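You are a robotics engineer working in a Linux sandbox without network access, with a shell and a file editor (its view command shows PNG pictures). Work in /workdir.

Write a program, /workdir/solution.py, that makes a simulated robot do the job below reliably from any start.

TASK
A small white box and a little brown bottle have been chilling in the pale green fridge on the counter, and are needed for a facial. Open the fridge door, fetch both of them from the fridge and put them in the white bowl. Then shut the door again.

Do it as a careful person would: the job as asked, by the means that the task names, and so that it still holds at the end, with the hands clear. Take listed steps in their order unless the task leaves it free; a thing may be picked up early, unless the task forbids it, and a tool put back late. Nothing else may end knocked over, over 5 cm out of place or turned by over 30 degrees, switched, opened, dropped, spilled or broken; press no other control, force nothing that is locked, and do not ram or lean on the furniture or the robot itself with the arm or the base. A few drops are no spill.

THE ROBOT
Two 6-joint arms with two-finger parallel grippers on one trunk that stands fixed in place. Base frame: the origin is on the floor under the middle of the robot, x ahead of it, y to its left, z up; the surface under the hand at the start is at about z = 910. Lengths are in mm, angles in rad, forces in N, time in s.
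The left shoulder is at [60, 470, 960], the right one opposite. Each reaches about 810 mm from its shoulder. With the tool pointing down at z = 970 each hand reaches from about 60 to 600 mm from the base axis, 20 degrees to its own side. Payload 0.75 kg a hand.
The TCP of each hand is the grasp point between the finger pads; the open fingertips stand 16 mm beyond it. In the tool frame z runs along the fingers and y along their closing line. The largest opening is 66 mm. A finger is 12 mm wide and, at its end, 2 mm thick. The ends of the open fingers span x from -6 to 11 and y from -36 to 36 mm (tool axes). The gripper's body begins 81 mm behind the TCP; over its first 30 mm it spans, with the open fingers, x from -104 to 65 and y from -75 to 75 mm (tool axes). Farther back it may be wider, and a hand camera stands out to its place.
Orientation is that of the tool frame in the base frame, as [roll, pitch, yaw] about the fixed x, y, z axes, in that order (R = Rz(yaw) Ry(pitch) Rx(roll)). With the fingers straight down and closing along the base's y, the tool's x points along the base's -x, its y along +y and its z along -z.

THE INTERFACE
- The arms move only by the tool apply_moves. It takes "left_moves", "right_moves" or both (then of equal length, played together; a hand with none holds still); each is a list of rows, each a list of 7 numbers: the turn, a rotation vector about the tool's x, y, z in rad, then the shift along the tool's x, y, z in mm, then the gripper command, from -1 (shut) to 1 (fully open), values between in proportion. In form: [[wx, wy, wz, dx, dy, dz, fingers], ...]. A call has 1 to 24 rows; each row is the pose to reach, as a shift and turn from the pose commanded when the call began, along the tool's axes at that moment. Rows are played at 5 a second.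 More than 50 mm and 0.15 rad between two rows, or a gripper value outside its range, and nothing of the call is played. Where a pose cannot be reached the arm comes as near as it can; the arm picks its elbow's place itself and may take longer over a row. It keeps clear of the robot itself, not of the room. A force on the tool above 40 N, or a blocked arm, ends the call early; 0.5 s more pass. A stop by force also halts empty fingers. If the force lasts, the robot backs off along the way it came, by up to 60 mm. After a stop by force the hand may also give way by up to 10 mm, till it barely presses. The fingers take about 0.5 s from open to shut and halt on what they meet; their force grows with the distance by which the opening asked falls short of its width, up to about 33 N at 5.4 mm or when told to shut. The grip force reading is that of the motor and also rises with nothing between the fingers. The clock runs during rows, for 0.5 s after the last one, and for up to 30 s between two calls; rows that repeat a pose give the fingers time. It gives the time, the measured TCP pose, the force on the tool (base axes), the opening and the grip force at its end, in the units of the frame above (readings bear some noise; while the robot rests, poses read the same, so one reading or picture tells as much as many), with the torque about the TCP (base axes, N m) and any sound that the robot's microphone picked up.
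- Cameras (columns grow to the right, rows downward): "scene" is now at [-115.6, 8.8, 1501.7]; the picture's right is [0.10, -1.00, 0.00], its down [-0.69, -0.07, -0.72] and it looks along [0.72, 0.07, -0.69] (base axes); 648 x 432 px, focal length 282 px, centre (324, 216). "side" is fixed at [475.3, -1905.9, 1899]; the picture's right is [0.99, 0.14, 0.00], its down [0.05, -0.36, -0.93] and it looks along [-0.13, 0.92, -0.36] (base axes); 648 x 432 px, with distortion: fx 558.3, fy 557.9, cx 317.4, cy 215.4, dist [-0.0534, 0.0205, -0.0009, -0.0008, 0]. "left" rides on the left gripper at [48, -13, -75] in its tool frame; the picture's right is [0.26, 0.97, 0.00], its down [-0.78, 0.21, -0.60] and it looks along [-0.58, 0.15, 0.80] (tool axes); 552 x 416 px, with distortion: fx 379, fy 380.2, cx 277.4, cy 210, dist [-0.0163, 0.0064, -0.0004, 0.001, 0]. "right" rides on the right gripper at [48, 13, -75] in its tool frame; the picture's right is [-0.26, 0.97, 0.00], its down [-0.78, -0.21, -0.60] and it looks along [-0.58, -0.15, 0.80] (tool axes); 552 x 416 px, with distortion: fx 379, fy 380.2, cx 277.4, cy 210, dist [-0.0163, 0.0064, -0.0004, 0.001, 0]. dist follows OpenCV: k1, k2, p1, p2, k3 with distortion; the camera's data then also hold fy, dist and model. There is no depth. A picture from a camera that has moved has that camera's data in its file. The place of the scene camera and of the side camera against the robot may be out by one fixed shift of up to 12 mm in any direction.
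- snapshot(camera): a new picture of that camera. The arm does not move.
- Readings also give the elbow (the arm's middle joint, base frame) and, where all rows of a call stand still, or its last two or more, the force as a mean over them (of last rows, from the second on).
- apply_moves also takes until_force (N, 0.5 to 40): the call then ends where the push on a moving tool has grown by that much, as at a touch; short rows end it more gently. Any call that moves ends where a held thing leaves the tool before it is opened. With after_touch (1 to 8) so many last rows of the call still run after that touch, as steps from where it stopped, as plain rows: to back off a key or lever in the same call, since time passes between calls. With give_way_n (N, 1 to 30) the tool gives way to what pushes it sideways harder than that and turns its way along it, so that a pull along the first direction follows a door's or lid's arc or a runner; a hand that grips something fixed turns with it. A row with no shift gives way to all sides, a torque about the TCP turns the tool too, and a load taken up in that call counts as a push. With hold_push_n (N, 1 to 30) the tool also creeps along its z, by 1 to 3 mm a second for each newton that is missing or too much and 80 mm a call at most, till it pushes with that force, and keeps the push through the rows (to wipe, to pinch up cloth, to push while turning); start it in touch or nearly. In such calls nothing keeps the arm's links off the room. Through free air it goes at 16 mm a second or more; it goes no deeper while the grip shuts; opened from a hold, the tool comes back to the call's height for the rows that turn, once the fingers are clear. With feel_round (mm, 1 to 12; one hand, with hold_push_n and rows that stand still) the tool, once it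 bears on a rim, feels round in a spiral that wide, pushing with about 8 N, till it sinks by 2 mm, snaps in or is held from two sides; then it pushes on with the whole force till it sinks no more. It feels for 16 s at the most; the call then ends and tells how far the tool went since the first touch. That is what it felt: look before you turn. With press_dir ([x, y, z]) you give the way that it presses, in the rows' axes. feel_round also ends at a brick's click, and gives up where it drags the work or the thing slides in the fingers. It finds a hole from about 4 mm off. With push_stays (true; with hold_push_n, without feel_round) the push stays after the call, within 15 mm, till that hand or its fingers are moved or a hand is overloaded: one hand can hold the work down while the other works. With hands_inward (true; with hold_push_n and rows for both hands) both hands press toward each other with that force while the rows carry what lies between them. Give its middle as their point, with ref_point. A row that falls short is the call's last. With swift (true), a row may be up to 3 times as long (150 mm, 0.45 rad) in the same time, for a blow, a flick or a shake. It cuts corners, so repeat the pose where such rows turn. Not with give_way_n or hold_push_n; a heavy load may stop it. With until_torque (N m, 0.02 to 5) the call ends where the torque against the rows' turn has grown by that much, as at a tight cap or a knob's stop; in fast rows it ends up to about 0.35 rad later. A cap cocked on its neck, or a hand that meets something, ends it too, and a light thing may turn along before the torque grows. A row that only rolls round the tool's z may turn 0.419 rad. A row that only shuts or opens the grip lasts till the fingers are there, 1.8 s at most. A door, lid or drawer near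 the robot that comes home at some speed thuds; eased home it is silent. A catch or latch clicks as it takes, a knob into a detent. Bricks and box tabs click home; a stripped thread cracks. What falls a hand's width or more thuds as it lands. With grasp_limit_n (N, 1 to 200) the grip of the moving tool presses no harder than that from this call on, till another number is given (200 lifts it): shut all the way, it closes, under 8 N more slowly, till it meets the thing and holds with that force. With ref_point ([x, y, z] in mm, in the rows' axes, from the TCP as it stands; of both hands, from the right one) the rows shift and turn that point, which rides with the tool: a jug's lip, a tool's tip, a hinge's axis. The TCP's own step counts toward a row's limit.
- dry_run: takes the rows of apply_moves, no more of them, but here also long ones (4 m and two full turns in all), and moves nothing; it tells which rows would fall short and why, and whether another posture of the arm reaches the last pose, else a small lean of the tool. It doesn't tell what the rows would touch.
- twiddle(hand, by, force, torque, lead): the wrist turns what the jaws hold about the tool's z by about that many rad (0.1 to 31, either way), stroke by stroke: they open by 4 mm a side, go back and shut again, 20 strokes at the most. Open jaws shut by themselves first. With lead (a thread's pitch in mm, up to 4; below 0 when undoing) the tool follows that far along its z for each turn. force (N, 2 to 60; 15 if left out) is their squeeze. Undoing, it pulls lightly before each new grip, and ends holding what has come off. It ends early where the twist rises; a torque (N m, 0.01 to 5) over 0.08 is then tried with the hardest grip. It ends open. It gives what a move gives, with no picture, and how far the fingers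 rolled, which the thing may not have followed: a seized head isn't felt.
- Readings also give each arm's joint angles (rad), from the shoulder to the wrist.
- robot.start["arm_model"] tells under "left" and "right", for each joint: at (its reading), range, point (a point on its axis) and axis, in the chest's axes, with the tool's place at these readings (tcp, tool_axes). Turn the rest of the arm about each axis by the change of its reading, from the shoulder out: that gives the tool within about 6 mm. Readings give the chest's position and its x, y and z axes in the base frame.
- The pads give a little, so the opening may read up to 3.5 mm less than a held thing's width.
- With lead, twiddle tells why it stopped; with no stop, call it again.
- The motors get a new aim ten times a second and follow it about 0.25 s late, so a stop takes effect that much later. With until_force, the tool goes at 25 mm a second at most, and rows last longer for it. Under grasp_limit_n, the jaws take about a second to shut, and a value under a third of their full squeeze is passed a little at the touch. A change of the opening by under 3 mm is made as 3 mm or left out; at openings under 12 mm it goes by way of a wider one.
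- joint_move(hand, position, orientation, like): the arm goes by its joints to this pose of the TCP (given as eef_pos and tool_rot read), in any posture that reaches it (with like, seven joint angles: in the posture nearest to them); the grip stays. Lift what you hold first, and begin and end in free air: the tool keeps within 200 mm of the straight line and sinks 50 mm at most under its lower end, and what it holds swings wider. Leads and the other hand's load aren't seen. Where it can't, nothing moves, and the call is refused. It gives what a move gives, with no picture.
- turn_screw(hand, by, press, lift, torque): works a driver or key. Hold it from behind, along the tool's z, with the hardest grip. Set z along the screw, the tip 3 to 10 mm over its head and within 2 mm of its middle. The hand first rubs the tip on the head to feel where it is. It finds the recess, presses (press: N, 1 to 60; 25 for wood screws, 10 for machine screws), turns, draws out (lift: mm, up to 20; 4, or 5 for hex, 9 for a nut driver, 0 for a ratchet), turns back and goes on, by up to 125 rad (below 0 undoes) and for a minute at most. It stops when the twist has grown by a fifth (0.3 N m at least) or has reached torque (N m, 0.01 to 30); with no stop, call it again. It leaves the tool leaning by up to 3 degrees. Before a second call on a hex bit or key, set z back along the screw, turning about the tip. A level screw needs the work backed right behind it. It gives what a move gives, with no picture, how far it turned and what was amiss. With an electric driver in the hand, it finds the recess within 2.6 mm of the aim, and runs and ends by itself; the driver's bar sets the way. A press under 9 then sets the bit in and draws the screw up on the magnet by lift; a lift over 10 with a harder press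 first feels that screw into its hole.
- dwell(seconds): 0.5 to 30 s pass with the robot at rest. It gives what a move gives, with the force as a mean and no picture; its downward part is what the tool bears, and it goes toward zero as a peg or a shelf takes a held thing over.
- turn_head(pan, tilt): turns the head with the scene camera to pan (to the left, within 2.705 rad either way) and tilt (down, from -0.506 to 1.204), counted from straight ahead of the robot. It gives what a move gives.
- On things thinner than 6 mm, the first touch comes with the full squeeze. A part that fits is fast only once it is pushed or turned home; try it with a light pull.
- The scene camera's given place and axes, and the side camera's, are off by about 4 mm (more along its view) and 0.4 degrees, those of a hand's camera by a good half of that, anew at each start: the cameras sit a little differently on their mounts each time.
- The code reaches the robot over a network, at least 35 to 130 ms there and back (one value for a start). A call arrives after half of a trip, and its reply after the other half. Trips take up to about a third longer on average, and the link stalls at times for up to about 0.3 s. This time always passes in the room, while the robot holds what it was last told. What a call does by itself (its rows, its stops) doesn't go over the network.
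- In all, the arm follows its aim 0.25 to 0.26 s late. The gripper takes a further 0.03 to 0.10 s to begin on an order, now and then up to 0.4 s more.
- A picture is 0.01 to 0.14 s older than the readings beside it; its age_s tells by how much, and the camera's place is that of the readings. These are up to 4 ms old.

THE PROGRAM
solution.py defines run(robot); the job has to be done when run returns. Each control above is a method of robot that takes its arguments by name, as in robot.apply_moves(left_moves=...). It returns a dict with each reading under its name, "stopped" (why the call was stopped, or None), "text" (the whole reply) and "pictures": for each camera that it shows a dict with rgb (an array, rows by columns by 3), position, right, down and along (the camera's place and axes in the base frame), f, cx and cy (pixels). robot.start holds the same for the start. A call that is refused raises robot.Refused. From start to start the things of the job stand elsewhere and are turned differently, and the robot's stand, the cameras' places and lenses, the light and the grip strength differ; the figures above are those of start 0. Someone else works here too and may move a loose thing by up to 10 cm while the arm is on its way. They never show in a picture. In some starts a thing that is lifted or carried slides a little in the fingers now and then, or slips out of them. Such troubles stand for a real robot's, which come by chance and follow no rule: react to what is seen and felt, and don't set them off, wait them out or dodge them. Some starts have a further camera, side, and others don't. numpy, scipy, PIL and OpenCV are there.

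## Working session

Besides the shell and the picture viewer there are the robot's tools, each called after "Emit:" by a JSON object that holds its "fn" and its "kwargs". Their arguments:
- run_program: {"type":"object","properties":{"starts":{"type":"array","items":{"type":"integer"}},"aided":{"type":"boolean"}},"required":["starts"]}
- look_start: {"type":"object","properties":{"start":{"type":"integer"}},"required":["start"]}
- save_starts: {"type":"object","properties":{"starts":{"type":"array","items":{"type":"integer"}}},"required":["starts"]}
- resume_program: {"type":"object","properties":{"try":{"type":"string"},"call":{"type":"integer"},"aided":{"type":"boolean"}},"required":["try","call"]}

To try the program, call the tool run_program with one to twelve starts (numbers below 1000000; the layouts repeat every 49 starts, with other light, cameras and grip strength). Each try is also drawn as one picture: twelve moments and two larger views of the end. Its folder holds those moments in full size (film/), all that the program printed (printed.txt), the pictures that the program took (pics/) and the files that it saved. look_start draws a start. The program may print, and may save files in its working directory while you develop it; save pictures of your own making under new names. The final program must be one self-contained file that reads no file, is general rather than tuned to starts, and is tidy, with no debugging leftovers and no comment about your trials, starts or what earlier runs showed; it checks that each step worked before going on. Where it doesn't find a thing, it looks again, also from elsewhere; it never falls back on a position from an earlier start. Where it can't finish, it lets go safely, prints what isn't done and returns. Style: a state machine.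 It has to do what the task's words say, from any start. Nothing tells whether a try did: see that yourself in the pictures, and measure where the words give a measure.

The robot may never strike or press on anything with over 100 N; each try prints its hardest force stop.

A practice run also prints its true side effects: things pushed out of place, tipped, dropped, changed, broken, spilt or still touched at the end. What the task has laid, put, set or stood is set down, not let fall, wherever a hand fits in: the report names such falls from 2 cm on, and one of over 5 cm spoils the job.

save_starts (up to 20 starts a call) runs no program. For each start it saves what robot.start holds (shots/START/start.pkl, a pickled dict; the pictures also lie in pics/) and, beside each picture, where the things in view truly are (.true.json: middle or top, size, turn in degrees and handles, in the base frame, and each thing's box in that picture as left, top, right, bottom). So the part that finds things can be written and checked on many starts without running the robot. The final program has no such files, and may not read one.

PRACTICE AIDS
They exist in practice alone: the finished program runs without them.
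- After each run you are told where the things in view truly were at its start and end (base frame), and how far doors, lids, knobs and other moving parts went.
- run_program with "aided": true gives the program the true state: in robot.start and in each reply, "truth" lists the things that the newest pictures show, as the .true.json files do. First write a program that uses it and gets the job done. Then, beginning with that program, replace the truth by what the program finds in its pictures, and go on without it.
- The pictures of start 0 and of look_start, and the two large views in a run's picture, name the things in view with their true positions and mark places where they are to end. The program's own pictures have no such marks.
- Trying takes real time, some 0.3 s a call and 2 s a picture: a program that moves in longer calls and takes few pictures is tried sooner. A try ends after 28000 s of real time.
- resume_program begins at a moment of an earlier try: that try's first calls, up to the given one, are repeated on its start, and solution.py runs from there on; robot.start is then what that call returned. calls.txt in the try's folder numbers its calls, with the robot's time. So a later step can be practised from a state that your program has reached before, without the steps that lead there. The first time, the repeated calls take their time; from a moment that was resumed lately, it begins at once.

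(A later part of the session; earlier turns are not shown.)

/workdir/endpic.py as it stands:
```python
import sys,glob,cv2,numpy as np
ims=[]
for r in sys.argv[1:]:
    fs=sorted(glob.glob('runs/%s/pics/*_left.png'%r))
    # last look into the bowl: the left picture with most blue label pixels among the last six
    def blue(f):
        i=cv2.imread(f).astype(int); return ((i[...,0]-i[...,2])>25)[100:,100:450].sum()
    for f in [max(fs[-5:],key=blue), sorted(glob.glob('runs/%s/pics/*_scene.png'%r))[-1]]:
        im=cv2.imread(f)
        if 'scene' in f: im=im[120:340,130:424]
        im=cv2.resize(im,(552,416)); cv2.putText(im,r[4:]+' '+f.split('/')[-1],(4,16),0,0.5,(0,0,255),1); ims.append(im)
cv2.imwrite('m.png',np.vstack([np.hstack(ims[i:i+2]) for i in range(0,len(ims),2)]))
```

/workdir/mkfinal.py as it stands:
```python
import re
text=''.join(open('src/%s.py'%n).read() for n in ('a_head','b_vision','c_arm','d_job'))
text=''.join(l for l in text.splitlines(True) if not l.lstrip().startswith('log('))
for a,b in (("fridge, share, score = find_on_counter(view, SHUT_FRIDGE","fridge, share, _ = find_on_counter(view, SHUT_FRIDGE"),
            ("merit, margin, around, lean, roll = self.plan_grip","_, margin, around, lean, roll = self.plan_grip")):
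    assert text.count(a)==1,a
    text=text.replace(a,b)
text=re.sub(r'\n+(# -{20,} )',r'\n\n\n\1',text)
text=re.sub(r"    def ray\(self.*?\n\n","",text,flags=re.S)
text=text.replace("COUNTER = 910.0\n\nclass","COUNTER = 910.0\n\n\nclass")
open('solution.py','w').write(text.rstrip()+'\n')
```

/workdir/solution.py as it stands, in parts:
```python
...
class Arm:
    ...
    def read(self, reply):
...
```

Emit:
{"fn": "run_program", "kwargs": {"starts": [24,27,2,5,12,36,45,20,31,47], "aided": true}}

```text
start 24: the program ran to its end; ended at 223 s after 188 calls; force stops 0; side effects: none; picture: runs/076_start24/film.png
truly, at the start (base frame, mm): skincare fridge door middle [463.0, -49.0, 1070.0], turned to 0.0 degrees (shut 0.0, open 115.0); manicure soak bowl middle [318.0, 172.0, 938.0], turned -64.0 degrees; coconut oil bottle middle [430.0, 510.0, 979.0], turned -90.0 degrees; cooling globe middle [400.0, 410.0, 972.0], turned 90.0 degrees; almond oil bottle middle [430.0, 610.0, 979.0], turned -90.0 degrees; skincare fridge power switch middle [530.0, -189.0, 960.0], turned to -10.0 degrees (shut -10.0, open 10.0); cooling globe middle [520.0, 410.0, 972.0], turned 90.0 degrees; teal wax pot middle [400.0, 730.0, 954.0], turned 90.0 degrees; skincare fridge middle [620.0, -50.0, 1065.0], turned -90.0 degrees; jade roller stone middle [550.0, 295.0, 921.0], turned to 1.6 degrees (shut 0.0, open 360.0); massage oil warmer power switch middle [626.0, 555.0, 945.0], turned to -10.0 degrees (shut -10.0, open 10.0); jade roller middle [550.0, 233.0, 918.0], turned 180.0 degrees; massage oil warmer middle [680.0, 550.0, 965.0], turned -90.0 degrees
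truly, at the end (base frame, mm): skincare fridge door middle [460.0, -48.0, 1070.0], turned to 0.0 degrees (shut 0.0, open 115.0); lavender oil bottle middle [344.0, 159.0, 960.0], turned 89.0 degrees; manicure soak bowl middle [318.0, 172.0, 938.0], turned -64.0 degrees; eye gel box middle [314.0, 171.0, 966.0], turned -113.0 degrees; coconut oil bottle middle [430.0, 510.0, 979.0], turned -90.0 degrees; cooling globe middle [400.0, 410.0, 972.0], turned 90.0 degrees; almond oil bottle middle [430.0, 610.0, 979.0], turned -90.0 degrees; cooling globe middle [520.0, 410.0, 972.0], turned 90.0 degrees; teal wax pot middle [400.0, 730.0, 954.0], turned 90.0 degrees; jade roller stone middle [550.0, 295.0, 921.0], turned to 1.6 degrees (shut 0.0, open 360.0); skincare fridge power switch middle [526.0, -188.0, 960.0], turned to -10.0 degrees (shut -10.0, open 10.0)
truly, parts that move: skincare fridge door turns from 0 (shut) to 115 (open) degrees: 0 at the start, 0 to 98.7 on the way, 0 at the end; skincare fridge power switch turns from -10 (shut) to 10 (open) degrees: -10 at the start, -10 to -10 on the way, -10 at the end; jade roller stone turns from 0 (shut) to 360 (open) degrees: 1.6 at the start, 1.6 to 1.6 on the way, 1.6 at the end; massage oil warmer power switch turns from -10 (shut) to 10 (open) degrees: -10 at the start, -10 to -10 on the way, -10 at the end; right warming counter cupboard door turns from 0 (shut) to 94 (open) degrees: 0 at the start, 0 to 0 on the way, 0 at the end
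lift: the box slipped out of the fingers
Both are in the bowl and the door is shut.

start 27: the program ran to its end; ended at 233 s after 185 calls; force stops 0; side effects: none; picture: runs/076_start27/film.png
truly, at the start (base frame, mm): skincare fridge door middle [463.0, -49.0, 1070.0], turned to 0.0 degrees (shut 0.0, open 115.0); manicure soak bowl middle [376.0, 226.0, 938.0], turned 61.0 degrees; skincare fridge power switch middle [530.0, -189.0, 960.0], turned to -10.0 degrees (shut -10.0, open 10.0); skincare fridge middle [620.0, -50.0, 1065.0], turned -90.0 degrees; jade roller middle [550.0, 233.0, 918.0], turned 180.0 degrees; cooling globe middle [400.0, 410.0, 972.0], turned 90.0 degrees; jade roller stone middle [550.0, 295.0, 921.0], turned to 1.6 degrees (shut 0.0, open 360.0)
truly, at the end (base frame, mm): skincare fridge door middle [454.0, -52.0, 1070.0], turned to 0.0 degrees (shut 0.0, open 115.0); lavender oil bottle middle [392.0, 233.0, 960.0], turned 100.0 degrees; manicure soak bowl middle [376.0, 226.0, 938.0], turned 60.0 degrees; eye gel box middle [357.0, 223.0, 966.0], turned -105.0 degrees; coconut oil bottle middle [430.0, 510.0, 979.0], turned -90.0 degrees; cooling globe middle [400.0, 410.0, 972.0], turned 90.0 degrees; almond oil bottle middle [430.0, 610.0, 979.0], turned -90.0 degrees; cooling globe middle [520.0, 410.0, 972.0], turned 90.0 degrees; teal wax pot middle [400.0, 730.0, 954.0], turned 90.0 degrees; jade roller stone middle [550.0, 295.0, 921.0], turned to 1.6 degrees (shut 0.0, open 360.0)
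truly, parts that move: skincare fridge door turns from 0 (shut) to 115 (open) degrees: 0 at the start, 0 to 97.5 on the way, 0 at the end; skincare fridge power switch turns from -10 (shut) to 10 (open) degrees: -10 at the start, -10 to -10 on the way, -10 at the end; jade roller stone turns from 0 (shut) to 360 (open) degrees: 1.6 at the start, 1.6 to 1.6 on the way, 1.6 at the end; massage oil warmer power switch turns from -10 (shut) to 10 (open) degrees: -10 at the start, -10 to -10 on the way, -10 at the end; right warming counter cupboard door turns from 0 (shut) to 94 (open) degrees: 0 at the start, 0 to 0 on the way, 0 at the end
lift: the box slipped out of the fingers
Both are in the bowl and the door is shut.

start 2: the program ran to its end; ended at 225 s after 176 calls; force stops 0; side effects: none; picture: runs/076_start2/film.png
truly, at the start (base frame, mm): skincare fridge door middle [463.0, -49.0, 1070.0], turned to 0.0 degrees (shut 0.0, open 115.0); manicure soak bowl middle [403.0, 282.0, 938.0], turned -23.0 degrees; coconut oil bottle middle [430.0, 510.0, 979.0], turned -90.0 degrees; cooling globe middle [400.0, 410.0, 972.0], turned 90.0 degrees; almond oil bottle middle [430.0, 610.0, 979.0], turned -90.0 degrees; cooling globe middle [520.0, 410.0, 972.0], turned 90.0 degrees; teal wax pot middle [400.0, 730.0, 954.0], turned 90.0 degrees; jade roller stone middle [550.0, 295.0, 921.0], turned to 1.6 degrees (shut 0.0, open 360.0); skincare fridge middle [620.0, -50.0, 1065.0], turned -90.0 degrees; massage oil warmer power switch middle [626.0, 555.0, 945.0], turned to -10.0 degrees (shut -10.0, open 10.0); jade roller middle [550.0, 233.0, 918.0], turned 180.0 degrees; massage oil warmer middle [680.0, 550.0, 965.0], turned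 -90.0 degrees
truly, at the end (base frame, mm): skincare fridge door middle [462.0, -51.0, 1070.0], turned to 0.0 degrees (shut 0.0, open 115.0); lavender oil bottle middle [431.0, 280.0, 960.0], turned 104.0 degrees; manicure soak bowl middle [403.0, 282.0, 938.0], turned -23.0 degrees; eye gel box middle [381.0, 286.0, 966.0], turned -89.0 degrees; coconut oil bottle middle [430.0, 510.0, 979.0], turned -90.0 degrees; cooling globe middle [400.0, 410.0, 972.0], turned 90.0 degrees; almond oil bottle middle [430.0, 610.0, 979.0], turned -90.0 degrees; cooling globe middle [520.0, 410.0, 972.0], turned 90.0 degrees; teal wax pot middle [400.0, 730.0, 954.0], turned 90.0 degrees; jade roller stone middle [550.0, 295.0, 921.0], turned to 1.6 degrees (shut 0.0, open 360.0)
truly, parts that move: skincare fridge door turns from 0 (shut) to 115 (open) degrees: 0 at the start, 0 to 96.8 on the way, 0 at the end; jade roller stone turns from 0 (shut) to 360 (open) degrees: 1.6 at the start, 1.6 to 1.6 on the way, 1.6 at the end; massage oil warmer power switch turns from -10 (shut) to 10 (open) degrees: -10 at the start, -10 to -10 on the way, -10 at the end; right warming counter cupboard door turns from 0 (shut) to 94 (open) degrees: 0 at the start, 0 to 0 on the way, 0 at the end
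lift: the box slipped out of the fingers
Both are in the bowl and the door is shut.

start 5: the program ran to its end; ended at 195 s after 165 calls; force stops 0; side effects: none; picture: runs/076_start5/film.png
truly, at the start (base frame, mm): skincare fridge door middle [463.0, -49.0, 1070.0], turned to 0.0 degrees (shut 0.0, open 115.0); manicure soak bowl middle [414.0, 183.0, 938.0], turned 96.0 degrees; coconut oil bottle middle [430.0, 510.0, 979.0], turned -90.0 degrees; cooling globe middle [400.0, 410.0, 972.0], turned 90.0 degrees; almond oil bottle middle [430.0, 610.0, 979.0], turned -90.0 degrees; cooling globe middle [520.0, 410.0, 972.0], turned 90.0 degrees; skincare fridge power switch middle [530.0, -189.0, 960.0], turned to -10.0 degrees (shut -10.0, open 10.0); teal wax pot middle [400.0, 730.0, 954.0], turned 90.0 degrees; jade roller stone middle [550.0, 295.0, 921.0], turned to 1.6 degrees (shut 0.0, open 360.0); massage oil warmer power switch middle [626.0, 555.0, 945.0], turned to -10.0 degrees (shut -10.0, open 10.0); skincare fridge middle [620.0, -50.0, 1065.0], turned -90.0 degrees; jade roller middle [550.0, 233.0, 918.0], turned -180.0 degrees; massage oil warmer middle [680.0, 550.0, 965.0], turned -90.0 degrees
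truly, at the end (base frame, mm): skincare fridge door middle [461.0, -47.0, 1070.0], turned to 0.0 degrees (shut 0.0, open 115.0); lavender oil bottle middle [438.0, 184.0, 960.0], turned 93.0 degrees; manicure soak bowl middle [414.0, 183.0, 938.0], turned 96.0 degrees; eye gel box middle [396.0, 186.0, 966.0], turned 78.0 degrees; coconut oil bottle middle [430.0, 510.0, 979.0], turned -90.0 degrees; cooling globe middle [400.0, 410.0, 972.0], turned 90.0 degrees; almond oil bottle middle [430.0, 610.0, 979.0], turned -90.0 degrees; cooling globe middle [520.0, 410.0, 972.0], turned 90.0 degrees; teal wax pot middle [400.0, 730.0, 954.0], turned 90.0 degrees; jade roller stone middle [550.0, 295.0, 921.0], turned to 1.6 degrees (shut 0.0, open 360.0); skincare fridge power switch middle [527.0, -188.0, 960.0], turned to -10.0 degrees (shut -10.0, open 10.0)
truly, parts that move: skincare fridge door turns from 0 (shut) to 115 (open) degrees: 0 at the start, 0 to 95.6 on the way, 0 at the end; skincare fridge power switch turns from -10 (shut) to 10 (open) degrees: -10 at the start, -10 to -10 on the way, -10 at the end; jade roller stone turns from 0 (shut) to 360 (open) degrees: 1.6 at the start, 1.6 to 1.6 on the way, 1.6 at the end; massage oil warmer power switch turns from -10 (shut) to 10 (open) degrees: -10 at the start, -10 to -10 on the way, -10 at the end
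lift: the box slipped out of the fingers
Both are in the bowl and the door is shut.

start 12: the program ran to its end; ended at 230 s after 182 calls; force stops 0; side effects: none; picture: runs/076_start12/film.png
truly, at the start (base frame, mm): skincare fridge door middle [463.0, -49.0, 1070.0], turned to 0.0 degrees (shut 0.0, open 115.0); manicure soak bowl middle [350.0, 212.0, 938.0], turned -34.0 degrees; skincare fridge middle [620.0, -50.0, 1065.0], turned -90.0 degrees; cooling globe middle [400.0, 410.0, 972.0], turned 90.0 degrees; jade roller middle [550.0, 233.0, 918.0], turned 180.0 degrees; jade roller stone middle [550.0, 295.0, 921.0], turned to 1.6 degrees (shut 0.0, open 360.0)
truly, at the end (base frame, mm): skincare fridge door middle [460.0, -48.0, 1070.0], turned to 0.0 degrees (shut 0.0, open 115.0); lavender oil bottle middle [373.0, 206.0, 960.0], turned 90.0 degrees; manicure soak bowl middle [350.0, 212.0, 938.0], turned -34.0 degrees; eye gel box middle [336.0, 220.0, 966.0], turned -101.0 degrees; coconut oil bottle middle [430.0, 510.0, 979.0], turned -90.0 degrees; cooling globe middle [400.0, 410.0, 972.0], turned 90.0 degrees; almond oil bottle middle [430.0, 610.0, 979.0], turned -90.0 degrees; cooling globe middle [520.0, 410.0, 972.0], turned 90.0 degrees; teal wax pot middle [400.0, 730.0, 954.0], turned 90.0 degrees; jade roller stone middle [550.0, 295.0, 921.0], turned to 1.6 degrees (shut 0.0, open 360.0)
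truly, parts that move: skincare fridge door turns from 0 (shut) to 115 (open) degrees: 0 at the start, 0 to 97.9 on the way, 0 at the end; jade roller stone turns from 0 (shut) to 360 (open) degrees: 1.6 at the start, 1.6 to 1.6 on the way, 1.6 at the end; massage oil warmer power switch turns from -10 (shut) to 10 (open) degrees: -10 at the start, -10 to -10 on the way, -10 at the end; skincare fridge power switch turns from -10 (shut) to 10 (open) degrees: -10 at the start, -10 to -10 on the way, -10 at the end; right warming counter cupboard door turns from 0 (shut) to 94 (open) degrees: 0 at the start, 0 to 0 on the way, 0 at the end
lift: the box slipped out of the fingers
Both are in the bowl and the door is shut.

start 36: the program ran to its end; ended at 344 s after 273 calls; force stops 0; side effects: none; picture: runs/076_start36/film.png
truly, at the start (base frame, mm): skincare fridge door middle [563.0, 51.0, 1070.0], turned to 0.0 degrees (shut 0.0, open 115.0); manicure soak bowl middle [464.0, 318.0, 938.0], turned 69.0 degrees; cooling globe middle [500.0, 510.0, 972.0], turned 90.0 degrees
truly, at the end (base frame, mm): skincare fridge door middle [563.0, 51.0, 1070.0], turned to 0.0 degrees (shut 0.0, open 115.0); manicure soak bowl middle [464.0, 318.0, 938.0], turned 69.0 degrees; eye gel box middle [443.0, 312.0, 966.0], turned -93.0 degrees; cooling globe middle [500.0, 510.0, 972.0], turned 90.0 degrees; coconut oil bottle middle [530.0, 610.0, 979.0], turned -90.0 degrees; almond oil bottle middle [530.0, 710.0, 979.0], turned -90.0 degrees; cooling globe middle [620.0, 510.0, 972.0], turned 90.0 degrees
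truly, parts that move: skincare fridge door turns from 0 (shut) to 115 (open) degrees: 0 at the start, 0 to 96.2 on the way, 0 at the end; jade roller stone turns from 0 (shut) to 360 (open) degrees: 1.6 at the start, 1.6 to 1.6 on the way, 1.6 at the end; massage oil warmer power switch turns from -10 (shut) to 10 (open) degrees: -10 at the start, -10 to -10 on the way, -10 at the end
lift: the bottle slipped out of the fingers
lift: the box slipped out of the fingers
lift: the box slipped out of the fingers
Both are in the bowl and the door is shut.

start 45: the program ran to its end; ended at 233 s after 184 calls; force stops 0; side effects: none; picture: runs/076_start45/film.png
truly, at the start (base frame, mm): skincare fridge door middle [463.0, -49.0, 1070.0], turned to 0.0 degrees (shut 0.0, open 115.0); manicure soak bowl middle [336.0, 200.0, 938.0], turned -145.0 degrees; coconut oil bottle middle [430.0, 510.0, 979.0], turned -90.0 degrees; cooling globe middle [400.0, 410.0, 972.0], turned 90.0 degrees; almond oil bottle middle [430.0, 610.0, 979.0], turned -90.0 degrees; cooling globe middle [520.0, 410.0, 972.0], turned 90.0 degrees; skincare fridge power switch middle [530.0, -189.0, 960.0], turned to -10.0 degrees (shut -10.0, open 10.0); teal wax pot middle [400.0, 730.0, 954.0], turned 90.0 degrees; skincare fridge middle [620.0, -50.0, 1065.0], turned -90.0 degrees; jade roller stone middle [550.0, 295.0, 921.0], turned to 1.6 degrees (shut 0.0, open 360.0); massage oil warmer power switch middle [626.0, 555.0, 945.0], turned to -10.0 degrees (shut -10.0, open 10.0); jade roller middle [550.0, 233.0, 918.0], turned 180.0 degrees; massage oil warmer middle [680.0, 550.0, 965.0], turned -90.0 degrees
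truly, at the end (base frame, mm): skincare fridge door middle [460.0, -49.0, 1070.0], turned to 0.0 degrees (shut 0.0, open 115.0); lavender oil bottle middle [356.0, 191.0, 961.0], turned 88.0 degrees; manicure soak bowl middle [336.0, 200.0, 938.0], turned -145.0 degrees; eye gel box middle [319.0, 202.0, 966.0], turned -107.0 degrees; coconut oil bottle middle [430.0, 510.0, 979.0], turned -90.0 degrees; cooling globe middle [400.0, 410.0, 972.0], turned 90.0 degrees; almond oil bottle middle [430.0, 610.0, 979.0], turned -90.0 degrees; cooling globe middle [520.0, 410.0, 972.0], turned 90.0 degrees; teal wax pot middle [400.0, 730.0, 954.0], turned 90.0 degrees; jade roller stone middle [550.0, 295.0, 921.0], turned to 1.6 degrees (shut 0.0, open 360.0); skincare fridge power switch middle [526.0, -189.0, 960.0], turned to -10.0 degrees (shut -10.0, open 10.0)
truly, parts that move: skincare fridge door turns from 0 (shut) to 115 (open) degrees: 0 at the start, 0 to 97.2 on the way, 0 at the end; skincare fridge power switch turns from -10 (shut) to 10 (open) degrees: -10 at the start, -10 to -10 on the way, -10 at the end; jade roller stone turns from 0 (shut) to 360 (open) degrees: 1.6 at the start, 1.6 to 1.6 on the way, 1.6 at the end; massage oil warmer power switch turns from -10 (shut) to 10 (open) degrees: -10 at the start, -10 to -10 on the way, -10 at the end
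lift: the box slipped out of the fingers
Both are in the bowl and the door is shut.

start 20: the program ran to its end; ended at 233 s after 198 calls; force stops 0; side effects: none; picture: runs/076_start20/film.png
truly, at the start (base frame, mm): skincare fridge door middle [513.0, 1.0, 1070.0], turned to 0.0 degrees (shut 0.0, open 115.0); manicure soak bowl middle [365.0, 318.0, 938.0], turned -35.0 degrees; cooling globe middle [450.0, 460.0, 972.0], turned 90.0 degrees; jade roller middle [600.0, 283.0, 918.0], turned 180.0 degrees
truly, at the end (base frame, mm): skincare fridge door middle [512.0, 2.0, 1070.0], turned to 0.0 degrees (shut 0.0, open 115.0); lavender oil bottle middle [386.0, 314.0, 960.0], turned 104.0 degrees; manicure soak bowl middle [365.0, 318.0, 938.0], turned -35.0 degrees; eye gel box middle [349.0, 315.0, 966.0], turned -87.0 degrees; cooling globe middle [450.0, 460.0, 972.0], turned 90.0 degrees; coconut oil bottle middle [480.0, 560.0, 979.0], turned -90.0 degrees; almond oil bottle middle [480.0, 660.0, 979.0], turned -90.0 degrees; cooling globe middle [570.0, 460.0, 972.0], turned 90.0 degrees; jade roller stone middle [600.0, 345.0, 921.0], turned to 1.6 degrees (shut 0.0, open 360.0)
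truly, parts that move: skincare fridge door turns from 0 (shut) to 115 (open) degrees: 0 at the start, 0 to 94.9 on the way, 0 at the end; jade roller stone turns from 0 (shut) to 360 (open) degrees: 1.6 at the start, 1.6 to 1.6 on the way, 1.6 at the end; skincare fridge power switch turns from -10 (shut) to 10 (open) degrees: -10 at the start, -10 to -10 on the way, -10 at the end; massage oil warmer power switch turns from -10 (shut) to 10 (open) degrees: -10 at the start, -10 to -10 on the way, -10 at the end; right warming counter cupboard door turns from 0 (shut) to 94 (open) degrees: 0 at the start, 0 to 0 on the way, 0 at the end
lift: the box slipped out of the fingers
Both are in the bowl and the door is shut.

start 31: the program ran to its end; ended at 246 s after 198 calls; force stops 0; side effects: none; picture: runs/076_start31/film.png
truly, at the start (base frame, mm): skincare fridge door middle [513.0, 1.0, 1070.0], turned to 0.0 degrees (shut 0.0, open 115.0); manicure soak bowl middle [405.0, 261.0, 938.0], turned 83.0 degrees; cooling globe middle [450.0, 460.0, 972.0], turned 90.0 degrees
truly, at the end (base frame, mm): skincare fridge door middle [512.0, 2.0, 1070.0], turned to 0.0 degrees (shut 0.0, open 115.0); lavender oil bottle middle [432.0, 260.0, 960.0], turned 101.0 degrees; manicure soak bowl middle [405.0, 261.0, 938.0], turned 83.0 degrees; eye gel box middle [384.0, 265.0, 966.0], turned -94.0 degrees; cooling globe middle [450.0, 460.0, 972.0], turned 90.0 degrees; coconut oil bottle middle [480.0, 560.0, 979.0], turned -90.0 degrees; almond oil bottle middle [480.0, 660.0, 979.0], turned -90.0 degrees; cooling globe middle [570.0, 460.0, 972.0], turned 90.0 degrees; jade roller stone middle [600.0, 345.0, 921.0], turned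 to 1.6 degrees (shut 0.0, open 360.0)
truly, parts that move: skincare fridge door turns from 0 (shut) to 115 (open) degrees: 0 at the start, 0 to 93.3 on the way, 0 at the end; jade roller stone turns from 0 (shut) to 360 (open) degrees: 1.6 at the start, 1.6 to 1.6 on the way, 1.6 at the end; skincare fridge power switch turns from -10 (shut) to 10 (open) degrees: -10 at the start, -10 to -10 on the way, -10 at the end; right warming counter cupboard door turns from 0 (shut) to 94 (open) degrees: 0 at the start, 0 to 0 on the way, 0 at the end
lift: the box slipped out of the fingers
Both are in the bowl and the door is shut.

start 47: the program ran to its end; ended at 249 s after 202 calls; force stops 0; side effects: none; picture: runs/076_start47/film.png
truly, at the start (base frame, mm): skincare fridge door middle [513.0, 1.0, 1070.0], turned to 0.0 degrees (shut 0.0, open 115.0); manicure soak bowl middle [381.0, 234.0, 938.0], turned 129.0 degrees; cooling globe middle [450.0, 460.0, 972.0], turned 90.0 degrees; jade roller middle [600.0, 283.0, 918.0], turned 180.0 degrees; jade roller stone middle [600.0, 345.0, 921.0], turned to 1.6 degrees (shut 0.0, open 360.0); skincare fridge middle [670.0, 0.0, 1065.0], turned -90.0 degrees
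truly, at the end (base frame, mm): skincare fridge door middle [512.0, 2.0, 1070.0], turned to 0.0 degrees (shut 0.0, open 115.0); lavender oil bottle middle [395.0, 234.0, 960.0], turned -100.0 degrees; manicure soak bowl middle [381.0, 234.0, 938.0], turned 129.0 degrees; eye gel box middle [364.0, 235.0, 966.0], turned 87.0 degrees; cooling globe middle [450.0, 460.0, 972.0], turned 90.0 degrees; coconut oil bottle middle [480.0, 560.0, 979.0], turned -90.0 degrees; almond oil bottle middle [480.0, 660.0, 979.0], turned -90.0 degrees; cooling globe middle [570.0, 460.0, 972.0], turned 90.0 degrees; jade roller stone middle [600.0, 345.0, 921.0], turned to 1.6 degrees (shut 0.0, open 360.0)
truly, parts that move: skincare fridge door turns from 0 (shut) to 115 (open) degrees: 0 at the start, 0 to 95.2 on the way, 0 at the end; jade roller stone turns from 0 (shut) to 360 (open) degrees: 1.6 at the start, 1.6 to 1.6 on the way, 1.6 at the end
lift: the bottle slipped out of the fingers
Both are in the bowl and the door is shut.
```

```bash
cd /workdir && python3 endpic.py 076_start36; grep "SNAP" runs/076_start36/log.txt | tail -1 | cut -c1-250; grep -h "past box" runs/076_*/log.txt | tr '\n' ' '; echo; cp -r src src_076; python3 mkfinal.py && cp solution.py final_077.py && python3 -m pyflakes solution.py 2>&1 | head; python3 -c "import solution"; wc -l solution.py; grep -nE "log\(|pickle|open\(|truth|DEV|runs/|json" solution.py; awk 'length>150' solution.py | wc -l
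python3 - <<'E'
import re,ast
s=open('/workdir/solution.py').read()
t=ast.parse(s)
names=set()
for n in ast.walk(t):
    if isinstance(n,(ast.FunctionDef,ast.ClassDef)): names.add(n.name)
    if isinstance(n,ast.Name) and isinstance(n.ctx,ast.Store): names.add(n.id)
    if isinstance(n,ast.Attribute) and isinstance(n.ctx,ast.Store): names.add(n.attr)
print([n for n in names if len(re.findall(r'\b%s\b'%re.escape(n),s))<2])
for f in ast.walk(t):
    if isinstance(f,ast.FunctionDef):
        st={n.id for n in ast.walk(f) if isinstance(n,ast.Name) and isinstance(n.ctx,ast.Store)}
        ld={n.id for n in ast.walk(f) if isinstance(n,ast.Name) and isinstance(n.ctx,ast.Load)}
        if st-ld-{'_'}: print(f.name,st-ld)
E
```

```text
273 see_door.overviews.overview SNAP scene door [563, 51, 1070] 0.0 | bowl [464, 318, 938] 69.0 | fridge [720, 50, 1065] -90.0 | bottle [485, 321, 960] 3.0 | box [443, 312, 966] -93.0 |
   past box [11.5  7.1  0. ] q0.47    past box [-1.2 -0.2  0. ] q0.48    past box [3.2 8.6 0. ] q0.54    past box [-6.8  2.1  0. ] q0.57    past box [12.3 -1.4  0. ] q0.71    past box [-2.   2.7  0. ] q0.52    past box [9.6 3.5 0. ] q0.80    past box [2.5 2.9 0. ] q0.57    past box [-4.3 -9.5  0. ] q0.52    past box [3.7 8.5 0. ] q0.47    past box [-2.2 -2.8  0. ] q0.49    past box [-2.6 -4.1  0. ] q0.95    past box [ 8.3 48.   0. ] q0.11 
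python3.13: No module named pyflakes
1522 solution.py
154:        self.colour = np.log(cv2.GaussianBlur(rgb, (0, 0), 0.6) + 12)
0
['run']
```

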